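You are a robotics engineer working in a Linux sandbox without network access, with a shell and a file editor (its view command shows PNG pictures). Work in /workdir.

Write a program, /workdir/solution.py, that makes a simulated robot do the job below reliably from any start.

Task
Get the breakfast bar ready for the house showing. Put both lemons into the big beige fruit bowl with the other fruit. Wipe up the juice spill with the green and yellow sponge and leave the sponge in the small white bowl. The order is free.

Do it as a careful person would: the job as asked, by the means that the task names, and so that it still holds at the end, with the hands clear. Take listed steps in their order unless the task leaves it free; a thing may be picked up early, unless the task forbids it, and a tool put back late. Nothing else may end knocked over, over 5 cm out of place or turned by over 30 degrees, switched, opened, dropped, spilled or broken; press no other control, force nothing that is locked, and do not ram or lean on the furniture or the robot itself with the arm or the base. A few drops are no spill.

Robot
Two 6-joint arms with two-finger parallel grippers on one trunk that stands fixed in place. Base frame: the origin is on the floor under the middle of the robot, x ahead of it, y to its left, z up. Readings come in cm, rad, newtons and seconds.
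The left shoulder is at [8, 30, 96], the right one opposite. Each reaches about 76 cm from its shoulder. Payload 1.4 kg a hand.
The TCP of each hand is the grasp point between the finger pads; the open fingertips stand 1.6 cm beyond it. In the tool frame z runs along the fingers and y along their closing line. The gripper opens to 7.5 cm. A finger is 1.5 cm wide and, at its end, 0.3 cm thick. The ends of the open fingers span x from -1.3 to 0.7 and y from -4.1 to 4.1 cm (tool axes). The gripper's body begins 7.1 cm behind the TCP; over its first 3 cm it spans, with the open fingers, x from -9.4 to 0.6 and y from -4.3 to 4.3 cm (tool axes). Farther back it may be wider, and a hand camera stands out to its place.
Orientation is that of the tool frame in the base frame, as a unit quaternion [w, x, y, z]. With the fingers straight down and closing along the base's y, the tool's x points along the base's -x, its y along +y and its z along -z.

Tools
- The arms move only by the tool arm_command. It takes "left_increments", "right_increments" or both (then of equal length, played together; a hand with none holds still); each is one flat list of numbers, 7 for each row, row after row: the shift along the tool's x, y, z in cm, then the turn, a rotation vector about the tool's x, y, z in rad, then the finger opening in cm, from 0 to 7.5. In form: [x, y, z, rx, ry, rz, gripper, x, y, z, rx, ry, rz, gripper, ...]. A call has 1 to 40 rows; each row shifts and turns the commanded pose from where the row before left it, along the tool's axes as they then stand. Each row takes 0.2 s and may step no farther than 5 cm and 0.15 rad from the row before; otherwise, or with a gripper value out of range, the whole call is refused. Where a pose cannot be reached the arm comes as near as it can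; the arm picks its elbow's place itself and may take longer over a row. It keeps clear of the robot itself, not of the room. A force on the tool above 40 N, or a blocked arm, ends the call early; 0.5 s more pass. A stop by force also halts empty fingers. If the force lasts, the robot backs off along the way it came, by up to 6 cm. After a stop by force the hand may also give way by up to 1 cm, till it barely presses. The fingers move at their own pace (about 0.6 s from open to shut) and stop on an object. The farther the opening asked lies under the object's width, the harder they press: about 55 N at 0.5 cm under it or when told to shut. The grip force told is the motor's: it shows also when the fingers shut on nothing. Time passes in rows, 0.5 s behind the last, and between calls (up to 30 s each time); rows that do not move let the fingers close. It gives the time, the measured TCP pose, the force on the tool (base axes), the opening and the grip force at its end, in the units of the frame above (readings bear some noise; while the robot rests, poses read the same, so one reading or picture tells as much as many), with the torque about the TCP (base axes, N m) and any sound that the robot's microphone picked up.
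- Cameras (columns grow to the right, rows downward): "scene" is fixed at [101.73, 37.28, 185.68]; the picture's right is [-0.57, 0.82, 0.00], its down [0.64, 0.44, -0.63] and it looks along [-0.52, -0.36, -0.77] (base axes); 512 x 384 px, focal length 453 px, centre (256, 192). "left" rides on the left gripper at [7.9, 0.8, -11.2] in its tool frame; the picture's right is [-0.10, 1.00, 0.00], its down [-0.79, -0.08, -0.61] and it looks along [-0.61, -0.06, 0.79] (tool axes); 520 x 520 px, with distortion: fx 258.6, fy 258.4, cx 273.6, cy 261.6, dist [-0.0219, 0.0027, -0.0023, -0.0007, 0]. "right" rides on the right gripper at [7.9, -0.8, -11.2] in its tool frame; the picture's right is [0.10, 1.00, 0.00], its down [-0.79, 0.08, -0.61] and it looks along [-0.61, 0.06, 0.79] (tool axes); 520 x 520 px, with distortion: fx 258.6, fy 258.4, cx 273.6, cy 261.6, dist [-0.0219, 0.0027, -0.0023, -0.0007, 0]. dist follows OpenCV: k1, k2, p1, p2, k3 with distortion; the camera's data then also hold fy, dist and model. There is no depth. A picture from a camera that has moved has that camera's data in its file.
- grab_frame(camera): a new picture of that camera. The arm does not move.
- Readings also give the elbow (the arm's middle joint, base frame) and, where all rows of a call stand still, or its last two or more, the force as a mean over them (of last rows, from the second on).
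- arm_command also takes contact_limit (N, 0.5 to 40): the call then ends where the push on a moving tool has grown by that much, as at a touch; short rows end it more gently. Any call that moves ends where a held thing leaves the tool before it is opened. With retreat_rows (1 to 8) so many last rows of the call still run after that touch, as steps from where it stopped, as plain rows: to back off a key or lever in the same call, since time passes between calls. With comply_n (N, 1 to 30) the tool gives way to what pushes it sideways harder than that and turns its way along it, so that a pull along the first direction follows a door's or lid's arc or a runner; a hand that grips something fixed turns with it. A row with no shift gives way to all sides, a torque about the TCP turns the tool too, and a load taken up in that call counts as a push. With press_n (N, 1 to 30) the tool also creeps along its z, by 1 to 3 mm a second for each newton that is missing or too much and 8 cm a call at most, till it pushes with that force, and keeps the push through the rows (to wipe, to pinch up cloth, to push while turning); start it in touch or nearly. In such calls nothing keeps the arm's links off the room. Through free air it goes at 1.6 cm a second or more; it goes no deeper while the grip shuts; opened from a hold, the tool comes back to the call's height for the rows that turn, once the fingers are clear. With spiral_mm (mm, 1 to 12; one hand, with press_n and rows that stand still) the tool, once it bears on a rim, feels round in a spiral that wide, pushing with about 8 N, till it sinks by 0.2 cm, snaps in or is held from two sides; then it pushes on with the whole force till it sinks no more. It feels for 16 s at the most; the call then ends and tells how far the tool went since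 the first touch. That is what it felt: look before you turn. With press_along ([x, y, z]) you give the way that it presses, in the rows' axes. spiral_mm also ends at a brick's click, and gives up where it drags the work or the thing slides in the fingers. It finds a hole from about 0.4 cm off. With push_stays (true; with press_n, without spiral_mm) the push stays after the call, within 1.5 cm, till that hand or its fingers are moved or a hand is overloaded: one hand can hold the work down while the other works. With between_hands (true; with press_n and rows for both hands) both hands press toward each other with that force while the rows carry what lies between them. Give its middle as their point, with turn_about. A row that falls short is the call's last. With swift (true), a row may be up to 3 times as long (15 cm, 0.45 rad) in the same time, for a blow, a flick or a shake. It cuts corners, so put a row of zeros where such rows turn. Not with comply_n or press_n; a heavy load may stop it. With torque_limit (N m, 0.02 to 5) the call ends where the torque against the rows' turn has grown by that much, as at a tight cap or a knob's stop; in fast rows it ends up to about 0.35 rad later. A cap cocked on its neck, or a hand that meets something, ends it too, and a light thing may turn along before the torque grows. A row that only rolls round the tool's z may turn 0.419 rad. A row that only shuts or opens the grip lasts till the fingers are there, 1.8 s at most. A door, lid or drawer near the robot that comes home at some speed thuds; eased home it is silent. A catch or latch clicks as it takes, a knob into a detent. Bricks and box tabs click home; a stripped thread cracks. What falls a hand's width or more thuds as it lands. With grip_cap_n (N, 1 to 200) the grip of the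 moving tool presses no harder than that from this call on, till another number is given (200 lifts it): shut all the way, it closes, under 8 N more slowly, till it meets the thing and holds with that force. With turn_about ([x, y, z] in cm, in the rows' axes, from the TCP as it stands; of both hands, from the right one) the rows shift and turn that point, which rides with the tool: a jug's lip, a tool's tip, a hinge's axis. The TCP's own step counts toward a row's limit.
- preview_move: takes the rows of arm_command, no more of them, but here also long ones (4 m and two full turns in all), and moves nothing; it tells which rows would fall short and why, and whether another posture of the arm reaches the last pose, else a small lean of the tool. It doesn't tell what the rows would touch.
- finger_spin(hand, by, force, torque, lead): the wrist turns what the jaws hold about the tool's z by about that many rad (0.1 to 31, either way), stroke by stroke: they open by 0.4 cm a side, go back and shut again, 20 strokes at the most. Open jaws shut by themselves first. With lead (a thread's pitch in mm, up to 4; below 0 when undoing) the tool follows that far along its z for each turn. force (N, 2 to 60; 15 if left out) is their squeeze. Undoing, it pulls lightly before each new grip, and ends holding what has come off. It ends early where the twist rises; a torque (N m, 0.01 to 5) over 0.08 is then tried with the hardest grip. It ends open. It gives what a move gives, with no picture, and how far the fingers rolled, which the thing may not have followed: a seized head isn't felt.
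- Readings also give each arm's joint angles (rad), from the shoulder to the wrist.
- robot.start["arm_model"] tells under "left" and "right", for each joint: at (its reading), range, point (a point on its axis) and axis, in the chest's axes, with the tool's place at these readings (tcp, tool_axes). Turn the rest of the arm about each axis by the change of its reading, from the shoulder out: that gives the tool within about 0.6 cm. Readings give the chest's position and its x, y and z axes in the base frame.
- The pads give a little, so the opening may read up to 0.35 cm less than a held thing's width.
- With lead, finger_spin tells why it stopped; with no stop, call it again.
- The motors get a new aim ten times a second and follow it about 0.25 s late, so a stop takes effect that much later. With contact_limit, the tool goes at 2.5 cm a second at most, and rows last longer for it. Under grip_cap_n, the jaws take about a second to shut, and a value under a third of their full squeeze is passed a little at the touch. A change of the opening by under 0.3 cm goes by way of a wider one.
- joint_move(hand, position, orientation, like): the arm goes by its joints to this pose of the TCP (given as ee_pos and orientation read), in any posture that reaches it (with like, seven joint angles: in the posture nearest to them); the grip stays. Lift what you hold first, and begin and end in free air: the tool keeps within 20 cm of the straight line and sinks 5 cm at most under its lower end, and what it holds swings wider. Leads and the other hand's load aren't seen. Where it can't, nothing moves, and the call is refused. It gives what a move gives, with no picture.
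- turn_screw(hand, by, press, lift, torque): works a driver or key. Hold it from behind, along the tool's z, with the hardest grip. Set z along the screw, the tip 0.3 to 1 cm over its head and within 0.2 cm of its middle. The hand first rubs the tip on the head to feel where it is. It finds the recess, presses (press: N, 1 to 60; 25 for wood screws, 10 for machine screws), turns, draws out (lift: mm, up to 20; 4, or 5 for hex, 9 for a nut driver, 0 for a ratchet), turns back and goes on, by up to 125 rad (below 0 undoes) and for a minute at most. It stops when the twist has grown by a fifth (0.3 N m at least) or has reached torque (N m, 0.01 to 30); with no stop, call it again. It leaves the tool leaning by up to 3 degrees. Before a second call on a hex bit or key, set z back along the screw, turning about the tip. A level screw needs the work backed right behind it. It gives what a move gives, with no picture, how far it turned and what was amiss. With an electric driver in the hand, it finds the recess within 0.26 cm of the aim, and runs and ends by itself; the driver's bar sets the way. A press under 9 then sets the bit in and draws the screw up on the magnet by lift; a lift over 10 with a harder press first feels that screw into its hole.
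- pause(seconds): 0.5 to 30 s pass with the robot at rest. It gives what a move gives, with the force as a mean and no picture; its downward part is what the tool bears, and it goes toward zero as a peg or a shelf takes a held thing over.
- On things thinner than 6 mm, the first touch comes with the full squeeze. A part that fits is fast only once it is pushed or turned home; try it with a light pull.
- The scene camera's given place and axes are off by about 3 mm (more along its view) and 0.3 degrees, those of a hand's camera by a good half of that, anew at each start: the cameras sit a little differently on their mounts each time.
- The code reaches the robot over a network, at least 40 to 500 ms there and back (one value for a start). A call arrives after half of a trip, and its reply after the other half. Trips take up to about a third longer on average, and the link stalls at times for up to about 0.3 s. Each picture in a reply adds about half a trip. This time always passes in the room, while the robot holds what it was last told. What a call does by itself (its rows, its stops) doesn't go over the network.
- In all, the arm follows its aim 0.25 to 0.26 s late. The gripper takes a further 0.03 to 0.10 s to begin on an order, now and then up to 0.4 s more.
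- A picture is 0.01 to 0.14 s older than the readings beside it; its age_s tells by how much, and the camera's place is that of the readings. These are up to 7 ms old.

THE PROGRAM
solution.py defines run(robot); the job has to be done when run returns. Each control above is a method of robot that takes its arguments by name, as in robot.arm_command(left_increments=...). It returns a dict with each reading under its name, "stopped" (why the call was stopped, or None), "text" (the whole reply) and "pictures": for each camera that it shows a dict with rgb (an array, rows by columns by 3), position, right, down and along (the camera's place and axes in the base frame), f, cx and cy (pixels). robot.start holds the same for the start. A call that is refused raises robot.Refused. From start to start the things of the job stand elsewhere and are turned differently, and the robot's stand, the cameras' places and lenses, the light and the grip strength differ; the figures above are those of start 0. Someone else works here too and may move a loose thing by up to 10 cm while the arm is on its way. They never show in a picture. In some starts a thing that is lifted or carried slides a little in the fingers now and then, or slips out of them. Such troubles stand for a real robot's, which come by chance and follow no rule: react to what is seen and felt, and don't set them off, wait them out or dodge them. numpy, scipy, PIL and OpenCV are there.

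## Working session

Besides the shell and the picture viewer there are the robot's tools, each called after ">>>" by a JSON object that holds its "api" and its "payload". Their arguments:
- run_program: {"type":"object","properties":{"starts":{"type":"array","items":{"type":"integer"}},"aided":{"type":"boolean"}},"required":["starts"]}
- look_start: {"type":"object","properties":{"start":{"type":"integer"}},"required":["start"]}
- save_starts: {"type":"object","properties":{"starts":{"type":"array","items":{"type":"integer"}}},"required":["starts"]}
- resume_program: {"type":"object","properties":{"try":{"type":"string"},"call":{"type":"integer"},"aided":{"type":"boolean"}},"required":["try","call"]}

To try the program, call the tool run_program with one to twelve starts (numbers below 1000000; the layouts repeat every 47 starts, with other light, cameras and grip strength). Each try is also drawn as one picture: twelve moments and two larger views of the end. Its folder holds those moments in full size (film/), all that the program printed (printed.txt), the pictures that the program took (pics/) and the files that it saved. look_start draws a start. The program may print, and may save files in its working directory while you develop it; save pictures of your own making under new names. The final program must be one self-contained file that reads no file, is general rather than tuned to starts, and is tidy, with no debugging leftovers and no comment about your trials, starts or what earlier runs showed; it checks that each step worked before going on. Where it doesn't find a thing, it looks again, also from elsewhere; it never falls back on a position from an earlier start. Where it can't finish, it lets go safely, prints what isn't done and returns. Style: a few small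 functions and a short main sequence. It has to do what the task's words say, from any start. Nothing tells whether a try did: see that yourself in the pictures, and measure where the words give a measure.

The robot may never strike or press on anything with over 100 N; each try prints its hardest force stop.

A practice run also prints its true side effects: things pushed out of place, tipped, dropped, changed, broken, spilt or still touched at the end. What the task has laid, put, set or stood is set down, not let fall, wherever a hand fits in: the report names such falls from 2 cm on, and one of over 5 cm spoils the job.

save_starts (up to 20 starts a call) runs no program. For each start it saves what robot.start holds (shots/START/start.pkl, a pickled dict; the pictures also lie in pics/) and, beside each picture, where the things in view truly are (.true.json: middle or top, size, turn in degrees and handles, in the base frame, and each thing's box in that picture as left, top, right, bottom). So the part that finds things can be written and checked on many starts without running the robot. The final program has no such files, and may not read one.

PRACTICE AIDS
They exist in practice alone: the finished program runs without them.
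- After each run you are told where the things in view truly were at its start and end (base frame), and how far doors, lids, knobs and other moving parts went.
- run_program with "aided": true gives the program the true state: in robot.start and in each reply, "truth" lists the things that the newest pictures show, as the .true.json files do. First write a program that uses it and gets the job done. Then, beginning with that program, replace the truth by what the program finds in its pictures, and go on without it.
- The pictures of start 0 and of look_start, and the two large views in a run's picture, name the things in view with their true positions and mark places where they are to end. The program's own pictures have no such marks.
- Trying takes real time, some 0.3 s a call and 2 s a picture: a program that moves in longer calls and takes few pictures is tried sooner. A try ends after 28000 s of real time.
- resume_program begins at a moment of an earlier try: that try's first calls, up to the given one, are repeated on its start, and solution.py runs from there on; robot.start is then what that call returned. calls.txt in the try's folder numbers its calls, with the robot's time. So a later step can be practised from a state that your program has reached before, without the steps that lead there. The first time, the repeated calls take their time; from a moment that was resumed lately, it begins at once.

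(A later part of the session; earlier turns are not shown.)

```bash
cd /workdir && cat dev/build.sh && cat dev/z_debug.py && wc -l dev/main.py && sed -n 1,420p dev/main.py
```

```text
#!/bin/bash
cd /workdir
if [ "$1" = final ]; then grep -v -E '^\s*note\(' dev/main.py > solution.py; else cat dev/main.py dev/z_debug.py > solution.py; fi
python -m py_compile solution.py && python -m pyflakes solution.py 2>/dev/null; wc -l solution.py


# ================= debug
import pickle, time, traceback, copy
np.set_printoptions(precision=2, suppress=True, linewidth=200)
def note(*a):
    print('   ', *[np.round(x, 2) if isinstance(x, (float, np.floating, np.ndarray)) else x for x in a])
G = {}
class Rec:
    def __init__(s, robot):
        s.r = robot; s.start = robot.start; s.Refused = robot.Refused; s.log = [('start', {}, dict(robot.start))]
    def __getattr__(s, n):
        def f(**k):
            r = getattr(s.r, n)(**k); s.log.append((n, k, dict(r))); i = len(s.log) - 1
            if n == 'arm_command':
                h = 'left' if 'left_increments' in k else 'right'
                print(f"#{i} {h[0]} n={len(k[h+'_increments'])//7} t={r['t']} {r[h+'_ee_pos']} F{r[h+'_ft_force']} o={r[h+'_opening']} g={r[h+'_grasp_force']}", r['stopped'] or '',
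                      *[l for l in r['text'].split('\n') if not l.startswith(('left_', 'right_', 't:', 'chest', 'left joints', 'right joints', 'truth', 'stopped'))])
            elif n == 'pause':
                print(f"#{i} pause t={r['t']}", *[f"o={r[h+'_opening']} g={r[h+'_grasp_force']}" for h in ('left','right')], *[l for l in r['text'].split('\n') if 'sound' in l or 'heard' in l])
            else:
                print(f'#{i}', n, k if n == 'grab_frame' else r['text'][:80])
            return r
        return f
_follow = Arm.follow
def follow(self, path, *a, **k):
    _follow(self, path, *a, **k)
    note('q', self.q, 'true', self.tool()[:3, 3], 'lag', (self.tool() - self.tool(path[-1]))[:3, 3])
Arm.follow = follow
_look = Arm.look
def look(self):
    before = self.tool(); v = _look(self)
    note('jump', (self.tool() - before)[:3, 3], np.degrees(self.errors[:6]).round(1), self.errors[6:12].round(1), np.degrees(self.errors[12:]))
    return v
Arm.look = look
_bi = Bar.__init__
def bi(s, r): _bi(s, r); G['bar'] = s
Bar.__init__ = bi
_vi = View.__init__
def vi(s, p): _vi(s, p); s.call = len(G['r'].log) - 1; s.picture = p
View.__init__ = vi
REC = []
def _wrap(name, k):
    f0 = globals()[name]
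    def f(*a, **kw):
        b = G['bar']; log = G['r'].log
        s = dict(dishes=dict(b.dishes), edges=b.edges, fruit=b.fruit.copy(), spill=b.spill.copy(), held=b.arm.held and b.arm.held.name, tool=b.arm.tool(), loose=copy.deepcopy(b.loose), truth=log[-1][2].get('truth'), call=len(log) - 1)
        vs = [dict(picture=v.picture, pose=v.pose.copy(), free=np.packbits(v.free), call=v.call) for v in a[k]]
        r = f0(*a, **kw)
        REC.append(dict(fn=name, views=vs, args=[getattr(x, 'name', None if getattr(x, 'size', 0) > 3000 else x) for x in a[k + 1:]], result=copy.deepcopy(r), bar=s, fruit=b.fruit.copy()))
        return r
    globals()[name] = f
for _n, _i in (('find_dish', 1), ('fit_outline', 1), ('find_lemons', 1), ('find_sponge', 1), ('wet_points', 1), ('find_fruit', 1)): _wrap(_n, _i)
_run = run
def run(robot):
    r = G['r'] = Rec(robot)
    try: _run(r)
    except Exception: print(traceback.format_exc())
    finally:
        if not getattr(robot, 'REPLAY', None) is True: pickle.dump((r.log, REC), open('log.pkl', 'wb'))
        print('\n' * 3 + ' ' * 2500)
1102 dev/main.py
"""Put both lemons into the fruit bowl, wipe up the juice, leave the sponge in the small bowl.

Lengths are in cm and angles in rad. A pose is a 4 x 4 matrix, a ball is (x, y, z, radius).
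Each arm learns its own joint errors by matching the granite's grain between its hand camera
and the scene camera. Every move is checked against a model of what stands on the bar.
"""
import re
from collections import namedtuple
from contextlib import suppress
from functools import lru_cache

import cv2
import numpy as np
from scipy import ndimage
from scipy.linalg import block_diag
from scipy.optimize import least_squares
from scipy.spatial import ConvexHull
from scipy.spatial.distance import cdist
from scipy.spatial.transform import Rotation

norm = np.linalg.norm

# The bar's height and the sizes of the things; a dish is its wall as (radius, height).
TOP = 92.5
WALLS = {
    "fruit bowl": np.array([(0, 1.1), (5.4, 1.2), (10.5, 4), (13, 6.5), (15.4, 10), (17, 13.3), (18.2, 15.7)]),
    "small bowl": np.array([(0, 0.5), (3, 0.6), (4.9, 1.7), (6.4, 4), (7.35, 6.7)]),
    "plate": np.array([(0, 0.3), (5, 0.4), (9.9, 1.9)]),
}
FRUIT_RADIUS = 3.65
LEMON_RADIUS = 2.9
SPONGE_HALF = np.array([4.65, 3.15, 1.58])

# The arm's joints are base, shoulder, elbow, wrist pitch, wrist yaw and roll.
UPPER_ARM, FOREARM, ELBOW_BEND, WRIST = 26.41, 25.23, 0.239, 7.37
WRIST_TO_TCP = np.array([4.41, 0, 16.64])
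JOINT_MIN = np.array([-2.0, -1.4, 0.45, -1.5, -1.4, -2.0])
JOINT_MAX = np.array([2.0, 2.0, 2.9, 1.52, 1.4, 2.0])
JOINT_PLAY = np.array([0.003, 0.002, 0.002, 0.004, 0.005, 0.005])
CAMERA = np.array([7.9, 0, -11.2])
FINGERS_DOWN = np.diag([-1.0, 1, -1])
OPEN = 7.5

UP = np.array([0, 0, 1.0])
RING = np.array([(np.cos(a), np.sin(a), 0) for a in np.arange(48) * np.pi / 24])


class Trouble(Exception):
    """A step that did not work."""


class Missing(Trouble):
    """A thing that is nowhere to be seen."""


# ---------------------------------------------------------------- geometry

def pose(position, axes=np.eye(3)):
    position = np.asarray(position, float)
    result = np.zeros(np.broadcast_shapes(position.shape[:-1], axes.shape[:-2]) + (4, 4))
    result[..., :3, :3], result[..., :3, 3], result[..., 3, 3] = axes, position, 1
    return result


def turn(order, angles):
    return Rotation.from_euler(order, angles).as_matrix()


def placed(poses, points):
    """Points or balls given in a pose's own frame, in the outer frame."""
    moved = points[:, :3] @ poses[..., :3, :3].swapaxes(-1, -2) + poses[..., None, :3, 3]
    return np.concatenate([moved, np.broadcast_to(points[:, 3:], moved.shape[:-2] + points[:, 3:].shape)], -1)


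def backed(poses, distance):
    """Tool poses drawn back by a distance, half upward and half along the fingers."""
    return pose(distance * unit(UP - poses[..., :3, 2])) @ poses


def grid(*axes):
    return np.stack(np.meshgrid(*axes, indexing="ij"), -1).reshape(-1, len(axes)).astype(float)


def span(half, step):
    return np.arange(-int(half / step), int(half / step) + 1) * step


def unit(vectors):
    return vectors / (norm(vectors, axis=-1, keepdims=True) + 1e-9)


def lack(values, wanted):
    return np.maximum(wanted - values, 0)


def cheapest(costs, trouble):
    """The indices of the choices with a finite cost, cheapest first."""
    if not np.isfinite(costs).any():
        raise Trouble(trouble)
    return np.argsort(costs)[:np.isfinite(costs).sum()]


def barred(impossible):
    return np.where(impossible, np.inf, 0)


def main_parts(mask, least_share):
    """The connected parts of a mask that each make up more than a share of it."""
    labels, _ = ndimage.label(mask)
    return mask & (np.bincount(labels.ravel())[labels] > least_share * mask.sum())


@lru_cache
def wall_table(name):
    """Distances to a dish's wall by height and radius, in steps of 1 mm."""
    corners = np.rint(10 * WALLS[name]).astype(np.int32)
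    return ndimage.distance_transform_edt(cv2.polylines(np.ones((400, 400), np.uint8), [corners], False, 0)) / 10 - 0.3


def wall_distance(name, offsets):
    """Distance to a dish's wall from points given relative to the middle of its foot."""
    cells = np.rint(10 * np.array([offsets[..., 2], np.hypot(offsets[..., 0], offsets[..., 1])]))
    return wall_table(name)[tuple(cells.clip(0, 399).astype(int))]


# What is picked up: its half sizes, points of its skin, balls that fill it, and the opening asked to hold it.
Shape = namedtuple("Shape", "name half skin balls grip")


def lemon_shape():
    profile = [(0.3, 2.85), (1, 2.8), (1.8, 2.5), (2.5, 2), (3.2, 1.3), (3.6, 0.6), (4, 0.3)]
    skin = np.vstack([RING[::3, ::-1] * radius + [side * x, 0, 0] for side in (-1, 1) for x, radius in profile])
    return Shape("lemon", skin.max(0), skin, np.array([(0, 0, 0, LEMON_RADIUS), (-1.4, 0, 0, 2.3), (1.4, 0, 0, 2.3)]), 0.0)


def sponge_shape(half):
    skin = np.vstack([grid([-1, 1], [-1, 1], [-1, 1]) * (half - cut) for cut in ([0.5, 0, 0], [0, 0.5, 0])])
    balls = grid(*(np.linspace(1.45 - size, size - 1.45, round(size / 1.55)) for size in half), [1.55])
    return Shape("sponge", half, skin, balls, 1.3 * half[1])


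def hand_balls(opening):
    """The fingers, gripper body, wrist and hand camera in the tool frame."""
    finger = np.array([(0.3, 0.2, 1.2, 0.4), (-0.9, 0.2, 1.2, 0.4), (0, 0.45, -0.5, 0.6), (-1.3, 0.3, -0.5, 0.5),
                       (-0.2, 0.7, -2.2, 0.8), (-2, 0.5, -2.2, 0.6), (-0.4, 0.95, -4, 1), (-2.7, 0.6, -4, 0.8),
                       (-0.5, 1.2, -6, 1.2), (-3.5, 0.9, -6, 1.1), (-7, 0.8, -7, 1.2)]) + [0, opening / 2, 0, 0]
    body = grid([-1.1, -4.4, -7.8], [-2.8, 0, 2.8], [-8.6], [1.9])
    wrist = [(-4.4, 0, -12.5, 3.3), (-4.4, 0, -17, 3.5), (-4.4, 0, -23, 4.5)]
    camera = [(1, 0, -11.5, 1.1), (3, 0, -11.5, 1.1), (5, 0, -11.7, 1.1), (8.5, 0, -12, 2.4)]
    return np.vstack([finger, finger * [1, -1, 1, 1], body, wrist, camera])


def links(q):
    """Shoulder, elbow and both wrist joints, relative to the arm's base."""
    reach, height, points = 2.0, 0.0 * q[..., 0], []
    for length, angle in ((0, 0), (UPPER_ARM, q[..., 1]), (FOREARM, q[..., 1:3].sum(-1) - ELBOW_BEND),
                          (WRIST, q[..., 1:4].sum(-1))):
        reach, height = reach + length * np.sin(angle), height + length * np.cos(angle)
        points.append(np.stack([reach * np.cos(q[..., 0]), reach * np.sin(q[..., 0]), height], -1))
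    return points


def forward(q):
    """Tool poses relative to the arm's base for joint angles."""
    flat = q.reshape(-1, 6)
    axes = turn("Z", flat[:, :1]) @ turn("YXZ", np.c_[flat[:, 1:4].sum(1) - np.pi, flat[:, 4:]]) @ FINGERS_DOWN
    return pose(links(flat)[-1] + axes @ WRIST_TO_TCP, axes).reshape(q.shape[:-1] + (4, 4))


def inverse(poses):
    """Joint angles for tool poses; the elbow comes out straight where a pose is too far."""
    x, y, z = np.moveaxis(poses[..., :3, 3] - poses[..., :3, :3] @ WRIST_TO_TCP, -1, 0)
    base = np.arctan2(y, x)
    level = (poses[..., 0, :3] + 1j * poses[..., 1, :3]) * np.exp(-1j * base)[..., None]
    pitch = np.pi - np.arctan2(level[..., 2].real, -poses[..., 2, 2])
    wrist = z + 1j * (np.hypot(x, y) - 2) - WRIST * np.exp(1j * pitch)
    elbow = np.arccos(np.clip((abs(wrist) ** 2 - UPPER_ARM ** 2 - FOREARM ** 2) / (2 * UPPER_ARM * FOREARM), -1, 1))
    shoulder = np.angle(wrist / (UPPER_ARM + FOREARM * np.exp(1j * elbow)))
    yaw, roll = np.arcsin(level[..., 2].imag.clip(-1, 1)), np.arctan2(-level[..., 0].imag, level[..., 1].imag)
    return np.stack([base, shoulder, elbow + ELBOW_BEND, pitch - shoulder - elbow - ELBOW_BEND, yaw, roll], -1)


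# ---------------------------------------------------------------- pictures

class View:
    """A picture with its camera, its colour masks and its edges."""

    def __init__(self, picture):
        f = picture["f"]
        self.lens = np.array([[f, 0, picture["cx"]], [0, picture.get("fy", f), picture["cy"]], [0, 0, 1]])
        axes = np.array([picture["right"], picture["down"], picture["along"]]).T
        self.pose = pose(picture["position"], Rotation.from_matrix(axes).as_matrix())
        self.rgb = cv2.undistort(picture["rgb"], self.lens, np.array(picture.get("dist", [0.0] * 5)))
        self.free = np.pad(np.ones(np.subtract(self.rgb.shape[:2], 4), np.uint8), 2)
        _, tint, light = cv2.split(cv2.cvtColor(self.rgb, cv2.COLOR_RGB2HSV))
        pale = tint <= max(70, np.percentile(tint, 60))
        grey = np.median(self.rgb[pale & (light >= np.median(light))], 0)
        even = cv2.GaussianBlur((self.rgb / np.maximum(grey, 1)).astype(np.float32), (0, 0), 0.7)
        self.masks = colour_masks(even)
        slope = (cv2.Sobel(even, -1, 1, 0) + 1j * cv2.Sobel(even, -1, 0, 1)) / 8
        self.edges = (ndimage.gaussian_filter((slope ** 2).sum(-1), 1)
                      / (ndimage.gaussian_filter((abs(slope) ** 2).sum(-1), 1) + 0.002))

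    @property
    def eye(self):
        return self.pose[:3, 3]

    def project(self, points):
        seen = (points - self.eye) @ (self.pose[:3, :3] @ self.lens.T)
        return seen[..., :2] / np.maximum(seen[..., 2:], 1e-3)

    def rays(self, pixels):
        return unit(np.insert(pixels, 2, 1, -1) @ (self.pose[:3, :3] @ np.linalg.inv(self.lens)).T)

    def on_counter(self, pixels):
        rays = self.rays(pixels)
        return self.eye + rays * (TOP - self.eye[2]) / np.minimum(rays[..., 2:], -1e-3)

    def at(self, image, points):
        """An image's values where the points appear; zero outside the picture."""
        pixels = np.rint(self.project(points)).astype(int)
        within = ((pixels >= 0) & (pixels < image.shape[1::-1])).all(-1)
        return image[pixels[..., 1] * within, pixels[..., 0] * within] * within

    def sees(self, bar, points):
        return (self.at(self.free, points) > 0) & ~bar.hides(self.eye, points)

    def blank_out(self, balls):
        depths = (balls[:, :3] - self.eye) @ self.pose[:3, 2]
        for pixel, radius, depth in zip(self.project(balls[:, :3]), balls[:, 3], depths):
            if depth > radius + 3.5:
                cv2.circle(self.free, pixel.astype(int).tolist(), int(self.lens[0, 0] * radius / depth) + 4, 0, -1)
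        return self

    def edge_fit(self, curves):
        """For each point of closed curves, how well an edge runs along it (-1 to 1)."""
        pixels = self.project(curves) @ [1, 1j]
        heading = np.angle(np.roll(pixels, 1, -1) - np.roll(pixels, -1, -1))
        return -(self.at(self.edges, curves) * np.exp(-2j * heading)).real


def colour_masks(even):
    """Masks of the things in a picture that is balanced on the grey of the room."""
    hue, tint, light = cv2.split(cv2.cvtColor(even, cv2.COLOR_RGB2HSV))

    def colour(first, last, least_tint, least_light):
        return (hue > first) & (hue < last) & (tint > least_tint) & (light > least_light)

    green = ndimage.binary_opening(colour(100, 175, 0.25, 0.15), iterations=2)
    sponge = ndimage.binary_propagation(green, mask=colour(42, 175, 0.25, 0.12) | colour(100, 175, 0.1, 0.3))
    yellow = ndimage.binary_opening(colour(42, 175, 0.35, 0.2))
    white = (ndimage.morphological_gradient(light, 5) < 0.12) & (tint < 0.2) & (light > 0.45)
    return {"sponge": ndimage.binary_fill_holes(sponge | yellow),
            "lemon": ndimage.binary_fill_holes(colour(39, 65, 0.4, 0.2) & ~sponge),
            "fruit": ndimage.binary_fill_holes(tint > 0.36),
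            "spill": ndimage.binary_dilation(colour(15, 38, 0.24, 0.3)) & ~ndimage.binary_dilation(yellow, iterations=4),
            "granite": (cv2.cornerMinEigenVal(light, 5) > 0.00015) & (tint < 0.15) & (light > 0.5),
            "glare": (light > 1.2) & (tint < 0.24),
            "fruit bowl": colour(0, 40, 0.06, 0.6), "small bowl": white | sponge | yellow, "plate": white}


def grain(rgb, size):
    grey = np.log(cv2.cvtColor(rgb, cv2.COLOR_RGB2GRAY).astype(np.float32) + 20)
    return (cv2.GaussianBlur(grey, (0, 0), size) - cv2.GaussianBlur(grey, (0, 0), 4 * size)).clip(-0.15, 0.15)


def match_grain(bar, view, search, half=26):
    """Points of the counter as the scene camera has them, and their pixels in a hand's picture."""
    ground = view.on_counter(np.indices(view.free.shape, float)[::-1].transpose(1, 2, 0))
    expected = grain(cv2.remap(bar.scene.rgb, bar.scene.project(ground).astype(np.float32), None, cv2.INTER_CUBIC), 2)
    actual = np.pad(grain(view.rgb, 2), search)
    near = norm(ground - view.eye, axis=-1) < 3.5 * (view.eye[2] - TOP)
    pairs, spots = [], grid(*(range(half, size - half, 20) for size in near.shape)).astype(int)
    points = ground[tuple(spots.T)]
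    for v, u in spots[view.sees(bar, points) & bar.scene.sees(bar, points)]:
        patch = expected[v - half:v + half + 1, u - half:u + half + 1]
        if near[v, u] and patch.std() > 0.01:
            window = actual[v - half:v + half + 2 * search + 1, u - half:u + half + 2 * search + 1]
            _, score, _, best = cv2.minMaxLoc(cv2.matchTemplate(window, patch, cv2.TM_CCOEFF_NORMED))
            if score > 0.55 and 0 < min(best) and max(best) < 2 * search:
                pairs.append([(u, v), (u + best[0] - search, v + best[1] - search)])
    if len(pairs) < 25:
        return None
    pairs = np.array(pairs, float)
    pairs = pairs[cv2.findHomography(pairs[:, 0], pairs[:, 1], cv2.RANSAC, 2.5)[1].ravel() > 0]
    return (view.on_counter(pairs[:, 0]), pairs[:, 1]) if len(pairs) >= 25 else None


def counter_edges(scene):
    """The lines that bound the speckled counter top, as (outward normal, offset)."""
    granite = ndimage.binary_opening(ndimage.uniform_filter(1.0 * scene.masks["granite"], 15) > 0.6, iterations=10)
    pixels = np.argwhere(main_parts(granite, 0.1))[:, ::-1].astype(float)
    return ConvexHull(scene.on_counter(pixels)[:, :2]).equations


# ---------------------------------------------------------------- the bar

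class Bar:
    """The counter, the places of the things on it as last seen, and the arms at it."""

    def __init__(self, robot):
        self.robot = robot
        self.scene = View(robot.start["pictures"]["scene"])
        self.edges = counter_edges(self.scene)
        self.arms = [Arm(robot, self, name) for name in ("right", "left")]
        self.dishes = {}
        self.shapes = {"lemon": lemon_shape(), "sponge": sponge_shape(SPONGE_HALF)}
        self.loose = {"lemon": [], "sponge": []}
        self.fruit = np.zeros((0, 4))
        self.spill = np.zeros((0, 3))
        self.last_seen = {}
        self.wipes = 0

    def clearance(self, balls, floor=TOP):
        """The least gap between each set of balls and the things."""
        points = balls[..., :3].reshape(-1, 3)
        things = np.vstack([self.fruit] + [placed(at, self.shapes[name].balls) for name in self.loose for at in self.loose[name]])
        gaps = [points[:, 2] - floor, (cdist(things[:, :3], points) - things[:, 3:]).min(0, initial=99)]
        gaps += [wall_distance(name, points - foot) for name, foot in self.dishes.items()]
        return (np.min(gaps, 0).reshape(balls.shape[:-1]) - balls[..., 3]).min(-1)

    def headroom(self, balls):
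        """How far each set of balls stays above anything that may stand unseen on the counter."""
        return (balls[..., 2] - balls[..., 3]).min(-1) - TOP - (7 if "fruit bowl" in self.dishes else 17)

    def inland(self, points):
        """How far points lie within the counter's edges."""
        return -(points[..., :2] @ self.edges[:, :2].T + self.edges[:, 2]).max(-1)

    def inside(self, name, points):
        offsets, wall = points - self.dishes[name], WALLS[name]
        return norm(offsets[..., :2], axis=-1) < np.interp(offsets[..., 2], wall[1:, 1], wall[1:, 0])

    def hides(self, eye, points):
        """Whether a dish's wall lies between the eye and each point."""
        hidden = np.zeros(np.broadcast_shapes(eye.shape, points.shape)[:-1], bool)
        for name in self.dishes:
            within = self.inside(name, points)
            hidden |= within & (points[..., 2] < TOP + 0.2)
            for height in WALLS[name][2:, 1]:
                part = ((TOP + height - points[..., 2:]) / np.maximum(eye[..., 2:] - points[..., 2:], 0.1)).clip(0, 1)
                hidden |= self.inside(name, points + part * (eye - points)) != within
        return hidden

    def scene_view(self):
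        view = View(self.robot.grab_frame(camera="scene")["pictures"]["scene"])
        for arm in self.arms:
            view.blank_out(arm.limbs(arm.q)).blank_out(arm.body(arm.tool()))
        return view

    def use(self, arm):
        """Make an arm the working one; the other gets out of its way."""
        if arm is not self.arm:
            self.arm.park()
            self.arm = arm

    def look_at(self, point, radius=10, count=2):
        """Pictures of a place by the scene camera and by the hand that is nearer or holds something."""
        if not self.arm.held:
            self.use(min(self.arms, key=lambda arm: norm(point - arm.base) - 10 * (arm is self.arm)))
        return self.arm.look_at(point, radius, count) + [self.scene_view()]


# ---------------------------------------------------------------- the arms

class Arm:
    """One arm: its calibrated kinematics, its moves, its camera and what it holds."""

    def __init__(self, robot, bar, name):
        self.robot, self.bar, self.name = robot, bar, name
        self.side = 1 if name == "left" else -1
        self.base = np.add(robot.start["chest position"], [6, 30 * self.side, 0])
        self.errors = np.zeros(18)  # joint offsets, base shift, camera shift on its mount, present joint play
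        self.doubt = np.diag([0.015, 0.015, 0.015, 0.07, 0.03, 0.07, 2.5, 2.5, 0.7, 0.12, 0.12, 0.2]) ** 2
        self.grip = OPEN
        self.held = self.hold = self.taken_at = None  # a shape, its pose in the tool frame, the grasp's pose
        self.read(robot.start)

    @property
    def calibrated(self):
        return self.doubt[5, 5] < 0.02 ** 2

    def read(self, reply):
        j = reply[self.name + "_joint angles"]
        self.q = np.array([-self.side * j[0], j[1], j[3], j[4], self.side * (j[5] - np.pi / 2), self.side * j[6]])
        self.opening = reply[self.name + "_opening"]
        self.gripping = self.opening > 1 and reply[self.name + "_grasp_force"] > 2

    def tool(self, q=None):
        q = self.q if q is None else q
        return pose(self.base + self.errors[6:9]) @ forward(q + self.errors[:6] + self.errors[12:])

    def joints(self, poses):
        return inverse(pose(-self.base - self.errors[6:9]) @ poses) - self.errors[:6] - self.errors[12:]

    def reaches(self, poses, spare=1.0):
        """Whether each pose lies within the joints' ranges and keeps the camera off the upper arm."""
        q, margin = self.joints(poses), spare * np.array([0, 0, 0.15, 0.05, 0, 0.03])
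        camera = placed(poses, CAMERA[None])[..., 0, :] - self.base
        outward = camera[..., 0] * np.cos(q[..., 0]) + camera[..., 1] * np.sin(q[..., 0]) - 2
        off_upper_arm = outward * np.cos(q[..., 1]) - camera[..., 2] * np.sin(q[..., 1])
        return ((q > JOINT_MIN + margin) & (q < JOINT_MAX - margin)).all(-1) & (off_upper_arm > 9)

    def facing(self, point):
        x, y, _ = point - self.base
        return turn("Z", np.arctan2(y, x))

    def attitudes(self, point, step):
        """Tool axes to try at a point: leaning outward, leaning aside and rolled."""
        angles = grid(-np.arange(0, 1.4, step / 2), span(0.75, step), span(2, step))
        return self.facing(point) @ turn("YXZ", angles) @ FINGERS_DOWN

    def load(self):
        return placed(self.hold, self.held.balls) if self.held else np.zeros((0, 4))

    def limbs(self, q):
        """Balls that fill the upper arm and the forearm, six each."""
        shoulder, elbow, wrist, _ = np.array(links(q + self.errors[:6])) + self.base + self.errors[6:9]
        middles = np.concatenate([np.linspace(shoulder, elbow, 6, axis=-2), np.linspace(elbow, wrist, 6, axis=-2)], -2)
```

```bash
cd /workdir && sed -n 420,800p dev/main.py
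```

```text
        middles = np.concatenate([np.linspace(shoulder, elbow, 6, axis=-2), np.linspace(elbow, wrist, 6, axis=-2)], -2)
        return np.insert(middles, 3, 4.5, -1)

    def body(self, poses, *carried):
        """Balls that fill the forearm and what it carries, by default the hand and its load, at tool poses."""
        carried = np.vstack(carried or [hand_balls(self.opening), self.load()])
        return np.concatenate([self.limbs(self.joints(poses))[..., -4:, :], placed(poses, carried)], -2)

    def waypoints(self, path, step=3.0):
        """Joint angles from the present ones on through a path, at most a step and one row's turn apart."""
        points = [self.q]
        for goal in path:
            shifts, turns = increments(np.linspace(points[-1], goal, 9))
            count = 8 * max(norm(shifts, axis=1).max() / step, norm(turns, axis=1).max() / 0.135)
            points += list(np.linspace(points[-1], goal, int(count) + 2)[1:])
        return np.array(points)

    def rows(self, points):
        return {self.name + "_increments": np.insert(np.hstack(increments(points)), 6, self.grip, 1).ravel().tolist()}

    def send(self, points):
        """Move through waypoints; give the row at which a mere twitch of the fingers ended the move, else 0."""
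        reply = self.robot.arm_command(**self.rows(points))
        stop = reply["stopped"]
        self.read(self.robot.pause(seconds=1.5) if stop else reply)
        if self.held and not self.gripping:
            name, self.held = self.held.name, None
            self.bar.last_seen[name].insert(0, np.append(self.tool()[:2, 3], TOP))
            raise Trouble(f"the {name} slipped out of the fingers")
        twitch = re.search(r"row (\d+).*left the tool", stop or "")
        if (stop and not twitch) or "out of reach" in reply["text"]:
            raise Trouble(stop or "a pose was out of reach")
        return int(twitch[1]) if twitch else 0

    def follow(self, path, step=3.0):
        points = self.waypoints(path, step)
        for _ in range(30):
            row = self.send(points[:41])
            points = self.waypoints(points[row:], step) if row else points[40:]
            if len(points) < 2:
                return
        raise Trouble("the arm keeps being stopped")

        self.grip = opening
        self.robot.arm_command(**self.rows(np.array([self.q, self.q])), grip_cap_n=30)
        self.read(self.robot.pause(seconds=1.0))

    def reach(self, goal, limit=9.0, step=1.0):
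        """Go straight to a near pose, and aim again while the soft joints miss it by less than a limit."""
        q = self.joints(goal).clip(JOINT_MIN, JOINT_MAX)
        for gain in (1, 0.8, 0.8):
            self.follow([self.q + gain * (q - self.q)], step)
            miss = norm((goal - self.tool())[:3, 3])
            if not 0.2 + 0.03 * limit < miss < limit:
                break
        return miss

    def travel(self, goal):
        """Go to a pose by the best of many trial paths: short, clear of everything, a load over the counter."""
        random = np.random.default_rng(0)
        ends = np.array([self.q, self.joints(goal)])
        detours = random.normal([0, -0.2, -0.1, 0, 0, 0], [0.15, 0.25, 0.3, 0.25, 0.1, 0.1], (300, 2, 6))
        vias = ends + random.uniform(0, 0.4, (300, 2, 1)) * (ends[::-1] - ends) + detours * np.linspace([[0]], [[1.3]], 300)
        corners = np.insert(vias.clip(JOINT_MIN + 0.06, JOINT_MAX - 0.06), [0, 2], ends, 1)
        poses = self.tool(np.linspace(corners[:, :-1], corners[:, 1:], 14, axis=2).reshape(300, -1, 6))
        balls = self.body(poses)
        gaps = self.bar.clearance(balls)
        tolls = 1 + lack(gaps, 3.5) ** 2 + 0.5 * lack(self.bar.headroom(balls), 1) + 100 * ~self.reaches(poses, 0)
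        if self.held:
            tolls += 0.3 * lack(self.bar.inland(poses[..., :3, 3]), 10)
        lengths = norm(np.diff(balls[..., :3], axis=1), axis=-1).max(-1)
        costs = (lengths * tolls[:, 1:]).sum(1) + barred(gaps.min(1) < min(gaps[0, 0], gaps[0, -1], 1.5) - 0.3)
        self.follow(corners[cheapest(costs, "there is no clear way for the arm")[0], 1:])
        self.errors[12:] = 0

    def rise(self):
        """Bring a hand that hangs beside the counter up above it, with a step aside if it is cramped."""
        if self.tool()[2, 3] > TOP + 8:
            return
        for ahead, outward in grid([0, 2, 4], [0, 4, 8, -4]):
            aside = pose([ahead, outward * self.side, 0]) @ self.tool()
            axes = turn("ZY", grid(self.joints(aside)[:1], -np.arange(0.1, 1, 0.1))) @ FINGERS_DOWN
            above = pose([*aside[:2, 3], TOP + 11], axes)
            path = [self.joints(aside), self.joints(above[self.reaches(above).argmax()])]
            if "fall short" not in self.robot.preview_move(**self.rows(self.waypoints(path)))["text"]:
                return self.follow(path)
        raise Trouble(f"the {self.name} hand cannot be raised")

    def back_off(self):
        """Draw back from whatever is close, and open an empty hand."""
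        if self.bar.clearance(self.body(self.tool())) < 2.5:
            self.reach(backed(self.tool(), 5))
        if not self.held and self.grip < OPEN:
            self.set_grip(OPEN)

    def park(self):
        rest = np.array([0.25 * self.side, -0.25, 1.45, 1.35, 0, 0])
        if norm(self.q - rest) > 0.15:
            self.travel(self.tool(rest))

    def look(self):
        """A hand picture whose camera pose, like the arm's model, is corrected by the counter's grain."""
        view = View(self.robot.grab_frame(camera=self.name)["pictures"][self.name])
        mount = np.linalg.inv(pose(self.base) @ forward(self.q)) @ view.pose
        prior, spread = self.errors * (np.arange(18) < 12), block_diag(self.doubt, np.diag(JOINT_PLAY) ** 2)
        weights = np.linalg.inv(np.linalg.cholesky(spread))

        def misfit(errors, points, pixels):
            self.errors = errors.copy()
            view.pose = self.tool() @ pose(errors[9:12]) @ mount
            return np.r_[weights @ (errors - prior), 0.25 * (view.project(points) - pixels).ravel()]

        view.pose = self.tool() @ pose(prior[9:12]) @ mount
        view.blank_out(placed(self.tool(), hand_balls(self.opening)))
        for search in (14, 6) if self.calibrated else (52, 10):
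            match = match_grain(self.bar, view, search) if view.eye[2] > TOP + 12 else None
            if match:
                fit = least_squares(misfit, self.errors, args=match, x_scale="jac")
                misfit(fit.x, *match)
                self.doubt = np.linalg.inv(fit.jac.T @ fit.jac)[:12, :12]
                note("calib", len(match[0]), 4 * fit.fun[18:].std(), norm(fit.fun[:18]))
        return view

    def viewpoints(self, point, radius):
        """Tool poses that show the surroundings of a point, the sides they look from, and their costs."""
        aims = unit(grid([0.1, -0.1] if self.held else [-0.1, -0.35], span(0.4, 0.2), [1])) * [[[20]], [[27]], [[35]]]
        poses = (pose(point, self.attitudes(point, 0.28))[:, None] @ pose(-CAMERA - aims.reshape(-1, 3))).reshape(-1, 4, 4)
        poses, ring = poses[self.reaches(poses)], point + radius * RING[::6] + 0.1 * UP
        eyes = placed(poses, CAMERA[None])
        sides, rays = unit(eyes[:, 0] - point), (ring - eyes) @ poses[:, :3, :3] @ turn("Y", -0.66)
        up, across = rays[..., 0] / rays[..., 2], rays[..., 1] / rays[..., 2]
        framed = (up > (0.42 if self.held else 0.1)) & (up < 0.94) & (abs(across) < 0.85)
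        costs = 1.5 * (self.bar.hides(eyes, ring) | ~framed).mean(1) - sides[:, 2]
        if self.held:
            costs += 0.1 * lack(self.bar.inland(poses[:, :3, 3]), 8) + 2 * lack(poses[:, 2, :3] @ self.hold[:3, 2], 1)
        return poses, sides, costs

    def look_at(self, point, radius, count):
        """Pictures from above of what lies within a radius of a point, each from another side."""
        poses, sides, costs = self.viewpoints(point, radius)
        q, views = self.joints(poses), []
        for _ in range(count):
            order = cheapest(costs + 0.05 * norm(q - self.q, axis=1), "there is no place to look from")[:3000]
            balls = self.body(poses[order])
            chosen = order[np.minimum(self.bar.clearance(balls), self.bar.headroom(balls) + 2).clip(max=4).argmax()]
            note("look", point, "side", sides[chosen], costs[chosen])
            self.travel(poses[chosen])
            views.append(self.look().blank_out(placed(self.tool(), self.load() + [0, 0, 0, 0.4])))
            costs += 1.5 * lack(norm(sides - sides[chosen], axis=1), 0.6)
        return views


def increments(path):
    """The tool's own shifts and turns from each set of joint angles to the next."""
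    poses = forward(path)
    moves = np.linalg.inv(poses[:-1]) @ poses[1:]
    return moves[:, :3, 3].round(4), Rotation.from_matrix(moves[:, :3, :3]).as_rotvec().round(6)


# ---------------------------------------------------------------- finding things

def bar_grid(heights, step):
    return grid(np.arange(20, 95, step), span(85, step), np.add(TOP, heights))


def share(bar, views, mask, points):
    """Of the views that see each point, the share that shows it in a thing's colour."""
    hits = np.array([view.at(view.masks[mask], points) for view in views])
    result, some = np.zeros(points.shape[:-1]), hits.any(0)
    seen = np.array([view.sees(bar, points[some]) & ~view.at(view.masks["glare"] & ~view.masks[mask], points[some])
                     for view in views])
    result[some] = (hits[:, some] & seen).sum(0) / np.maximum(seen.sum(0), 1)
    return result


def densest(points, radius, least):
    """The points within a radius of where they lie densest; none if fewer than the least crowd there."""
    distances = cdist(points[::10], points)
    crowds = (distances < 2.5).sum(1)
    return points[distances[crowds.argmax()] < radius] if crowds.max(initial=0) >= least else points[:0]


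def find_rim(views, name, feet, known):
    """The foot of a dish whose rim shows as a round edge about its colour, or None; its known place is preferred."""
    radius, height = WALLS[name][-1]
    for _ in range(2):
        inner = feet[:, None] + 0.8 * radius * RING[::4] + height * UP
        colour = (sum(view.at(view.masks[name] & view.free, inner).sum(1) for view in views)
                  / (1 + sum(view.at(view.free, inner).sum(1) for view in views)))
        feet, colour = feet[colour > 0.25], colour[colour > 0.25]
        if not len(feet):
            return None
        rims = feet[:, None] + radius * RING + height * UP
        seen = np.array([view.at(view.free, rims) for view in views])
        scores = ((seen * [view.edge_fit(rims) for view in views]).sum((0, 2)) / (10 + seen.sum((0, 2)))
                  + 0.3 * colour + 0.2 * (norm(feet - known, axis=1) < 2))
        foot = feet[scores.argmax()]
        feet = (feet[np.argsort(scores)[-40:], None] + grid(span(0.6, 0.2), span(0.6, 0.2), [0])).reshape(-1, 3)
    note("dish", name, foot, scores.max(), len(views))
    return foot if scores.max() > 0.63 else None


def find_dish(bar, views, name, within=np.inf):
    """Note where a dish stands, within a distance of its known place; give its foot as a list of one or none."""
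    feet, known = bar_grid([0], 1.0), bar.dishes.get(name, np.inf)
    foot = find_rim(views, name, feet[norm(feet - known, axis=1) <= within], known)
    if foot is None:
        return []
    if name != "fruit bowl" or norm(foot - known) > 2:  # its wavy rim blurs smaller shifts
        bar.dishes[name] = foot
    return [bar.dishes[name]]


def find_balls(bar, views, mask, middles, radius, least_score):
    """Middles of round things, picked from candidates by their colour and their outline in all views."""
    middles = middles[share(bar, views, mask, middles) > 0.6]
    votes, counts = np.zeros(len(middles)), 6
    for view in views:
        sight = unit(middles - view.eye)[:, None]
        across = unit(np.cross(sight, view.pose[:3, 0]))
        ring = radius * (RING[::2, :1] * across + RING[::2, 1:2] * np.cross(sight, across))
        outline, inner = middles[:, None] + ring, middles[:, None] + 0.8 * ring
        seen = view.sees(bar, outline)
        votes = votes + (seen * (view.edge_fit(outline) - 1.5 * ~view.at(view.masks[mask], inner))).sum(1)
        counts = counts + seen.sum(1)
    scores, found = votes / counts, []
    eyes = np.array([[view.eye] for view in views])
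    unclaimed = np.array([view.sees(bar, middles) & view.at(view.masks[mask], middles) for view in views])
    while scores.max(initial=-np.inf) > least_score:
        found.append(middles[scores.argmax()])
        note("ball", mask, found[-1], scores.max())
        unclaimed &= norm(np.cross(unit(middles - eyes), found[-1] - eyes), axis=-1) > 3.8
        scores[(norm(middles - found[-1], axis=1) < 1.7 * radius) | ~unclaimed.any(0)] = -np.inf
    return np.reshape(found, (-1, 3))


def fit_outline(bar, views, shape, guesses, play, others=(), tolerance=0.35):
    """The pose, near one of the guesses, at which a shape fills its outline in all views; or None.

    play is how freely it may shift and turn about its own axes; others are the middles of its likes.
    """
    middle, outlines = guesses[0][:3, 3], []
    for view in views:
        mask = view.masks[shape.name]
        pixels = np.argwhere(mask & ~ndimage.binary_erosion(mask) & (view.free > 0))[::2, ::-1].astype(float)
        rays = view.rays(pixels)
        misses = np.array([norm(np.cross(point - view.eye, rays), axis=1) for point in [middle, *others]])
        points = view.eye + rays * norm(middle - view.eye)
        keep = ((misses[0] < norm(shape.skin, axis=1).max() + 1.5) & (misses.argmin(0) == 0)
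                & ~bar.hides(view.eye, points + 0.15 * (points - middle) * [1, 1, 0]))
        outlines.append((view, pixels[keep] @ RING[:, :2].T, (middle - view.eye) @ view.pose[:3, 2] / view.lens[0, 0]))
    if sum(len(extents) for _, extents, _ in outlines) < 20:
        return None

    sight = unit(middle - views[0].eye) * (len(views) == 1)  # a single view tells little about depth

    def moved(x, guess):
        shift = guess[:3, :3] @ (x[:3] * play[:3])
        return pose(shift - sight * (shift @ sight)) @ guess @ pose([0, 0, 0], Rotation.from_rotvec(x[3:] * play[3:]).as_matrix())

    def misfit(x, guess):
        skin = placed(moved(x, guess), shape.skin)
        return np.concatenate([0.3 * x] + [scale * (0.5 + (extents - (view.project(skin) @ RING[:, :2].T).max(0)).max(1))
                                           for view, extents, scale in outlines])

    fits = [least_squares(misfit, np.zeros(6), args=(guess,), loss="soft_l1", f_scale=0.1, max_nfev=30) for guess in guesses]
    fit, guess = min(zip(fits, guesses), key=lambda pair: pair[0].cost)
    note("fit", shape.name, moved(fit.x, guess)[:3, 3], moved(fit.x, guess)[:3, 0], len(fit.fun), np.percentile(abs(fit.fun), [50, 70, 90]), fit.x * play)
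    return moved(fit.x, guess) if np.percentile(abs(fit.fun), 70) < tolerance else None


def find_lemons(bar, views):
    """Poses of the lemons that lie on the counter or on the plate."""
    middles = bar_grid([2.9, 3.6], 0.5)
    middles = find_balls(bar, views, "lemon", middles[~bar.inside("fruit bowl", middles + 2 * UP)], 3.0, 0.1)[:2]
    fits = [fit_outline(bar, views, lemon_shape(), pose(middle, turn("Z", [[0], [1], [2]])), [2, 2, 1, 0.01, 0.3, 2],
                        np.delete(middles, i, 0)) for i, middle in enumerate(middles)]
    return [pose(middle) if fit is None else fit for middle, fit in zip(middles, fits)]


def find_sponge(bar, views):
    """The pose of the sponge, on whichever side it lies on the counter or in the small bowl, as a list of one or none."""
    for view in views:
        view.blank_out(np.vstack([bar.fruit] + [[*lemon[:3, 3], 4.2] for lemon in bar.loose["lemon"]]))
    points = bar_grid([2 * SPONGE_HALF[2]], 0.4)
    points = points[(bar.inland(points) > -3) & ~bar.inside("fruit bowl", points + UP)]
    if "small bowl" in bar.dishes:
        points[bar.inside("small bowl", points + 9 * UP), 2] += 2.4
    points = densest(points[share(bar, views, "sponge", points) > 0.6], 7, 50)
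    if not len(points):
        return []
    (x, y), (length, width), angle = cv2.minAreaRect(points[:, :2].astype(np.float32))
    sides = turn("ZXZ", grid([np.radians(angle + 90 * (width > length))], [0, np.pi / 2], [0, 1, 2]))
    guesses = pose(grid([x], [y], np.median(points[:, 2]) + (abs(sides[:, 2]) - 2 * UP) @ SPONGE_HALF), sides)
    fit = fit_outline(bar, views, sponge_shape(SPONGE_HALF), guesses, [2, 2, 1, 0.1, 0.1, 0.5])
    sponge, bar.shapes["sponge"] = upright(guesses[0] if fit is None else fit)
    return [sponge]


def upright(sponge):
    """The sponge's pose and shape, with its axes renamed so that z points up."""
    upward = abs(sponge[2, :3]).argmax()
    order = [*np.delete([0, 1, 2], upward), upward]
    along, up = sponge[:3, order[0]], sponge[:3, upward] * np.sign(sponge[2, upward])
    return pose(sponge[:3, 3], np.array([along, np.cross(up, along), up]).T), sponge_shape(SPONGE_HALF[order])


def wet_points(bar, views):
    """Points of the counter that have the colour of juice."""
    points = bar_grid([0], 0.3)
    points = points[bar.inland(points) > 5]
    return points[share(bar, views, "spill", points) > 0.45]


def find(bar, views, name):
    """Note a thing where the pictures show it; give its places."""
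    if name in WALLS:
        places = find_dish(bar, views, name)
    elif name in bar.loose:
        bar.loose[name] = (find_lemons if name == "lemon" else find_sponge)(bar, views)
        places = [at[:3, 3] for at in bar.loose[name]]
    else:
        bar.spill = densest(wet_points(bar, views), 12, 60)
        places = [bar.spill.mean(0)] if len(bar.spill) else []
        note("spill", len(bar.spill), places, np.ptp(bar.spill, axis=0) if places else "")
    bar.last_seen[name] = places
    return places


def search(bar, name, count=2):
    """Pictures close on a thing: look where it was last seen or seems to be, then all over the bar."""
    elsewhere = sorted(grid([48, 68], span(50, 25), [TOP]), key=lambda point: norm(point - bar.arm.base))
    places, visited = [*bar.last_seen.get(name, []), *elsewhere], []
    while places:
        place = places.pop(0)
        if sum(norm(place - other) < 4 for other in visited) < 2:
            visited.append(place)
            views = bar.look_at(place + (0.6 * WALLS[name][-1, 1] * UP if name in WALLS else 0), count=count)
            found = find(bar, views, name)
            if any(norm(point - place) < 7 for point in found):
                return views
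            places[:0] = found
    raise Missing(f"no {name} is to be seen")


def rest_heights(bar, points, radius, fruit):
    """Where a ball let down at each point first touches the fruit bowl or the fruit."""
    radii, heights = np.arange(0, WALLS["fruit bowl"][-1, 0], 0.1), np.arange(25, 0, -0.1)
    touching = wall_distance("fruit bowl", grid(radii, [0], heights)).reshape(len(radii), -1) < radius
    rest = TOP + np.interp(norm(points[:, :2] - bar.dishes["fruit bowl"][:2], axis=1), radii, heights[touching.argmax(1)])
    for ball in fruit:
        room = (ball[3] + radius) ** 2 - norm(points[:, :2] - ball[:2], axis=1) ** 2
        rest = np.maximum(rest, np.where(room > 0, ball[2] + np.sqrt(room.clip(0)), 0))
    return np.c_[points[:, :2], rest]


def find_fruit(bar, views):
    """Note the fruit in the fruit bowl; give the number of lemons among it."""
    spots = bar.dishes["fruit bowl"] + grid(span(14, 0.4), span(14, 0.4), [0])
    spots = spots[norm(spots - bar.dishes["fruit bowl"], axis=1) < 14]
    layers = (rest_heights(bar, spots, LEMON_RADIUS, []) + np.arange(-0.5, 12, 0.5)[:, None, None] * UP).reshape(-1, 3)
    lemons = find_balls(bar, views, "lemon", layers[layers[:, 2] < TOP + 18], 3.0, 0.0)[:2]
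    layers = (rest_heights(bar, spots, FRUIT_RADIUS, []) + span(0.7, 0.7)[:, None, None] * UP).reshape(-1, 3)
    others = find_balls(bar, views, "fruit", layers[cdist(layers, lemons).min(1, initial=99) > 5.5], FRUIT_RADIUS, 0.12)
    bar.fruit = np.vstack([np.insert(others, 3, FRUIT_RADIUS, 1), np.insert(lemons, 3, 3.3, 1)])
    return len(lemons)


# ---------------------------------------------------------------- planning

def roomiest(arm, poses, costs, opening, trouble, load=None):
    """Of tool poses with their costs, the best that the hand can go into and out of."""
    order = cheapest(costs + barred(~arm.reaches(poses) | ~arm.reaches(backed(poses, 7))), trouble)
    totals = np.full(len(poses), np.inf)
    for part in np.array_split(order, len(order) // 1000 + 1)[:40]:
        if costs[part[0]] < totals.min():
            ways = np.array([backed(poses[part], distance) for distance in (0, 2, 4, 7)])
            gaps = arm.bar.clearance(arm.body(ways, hand_balls(opening))).min(0)
            totals[part] = costs[part] + 3 * lack(gaps, 1) ** 2 + barred(gaps < -0.2)
            if load is not None:
```

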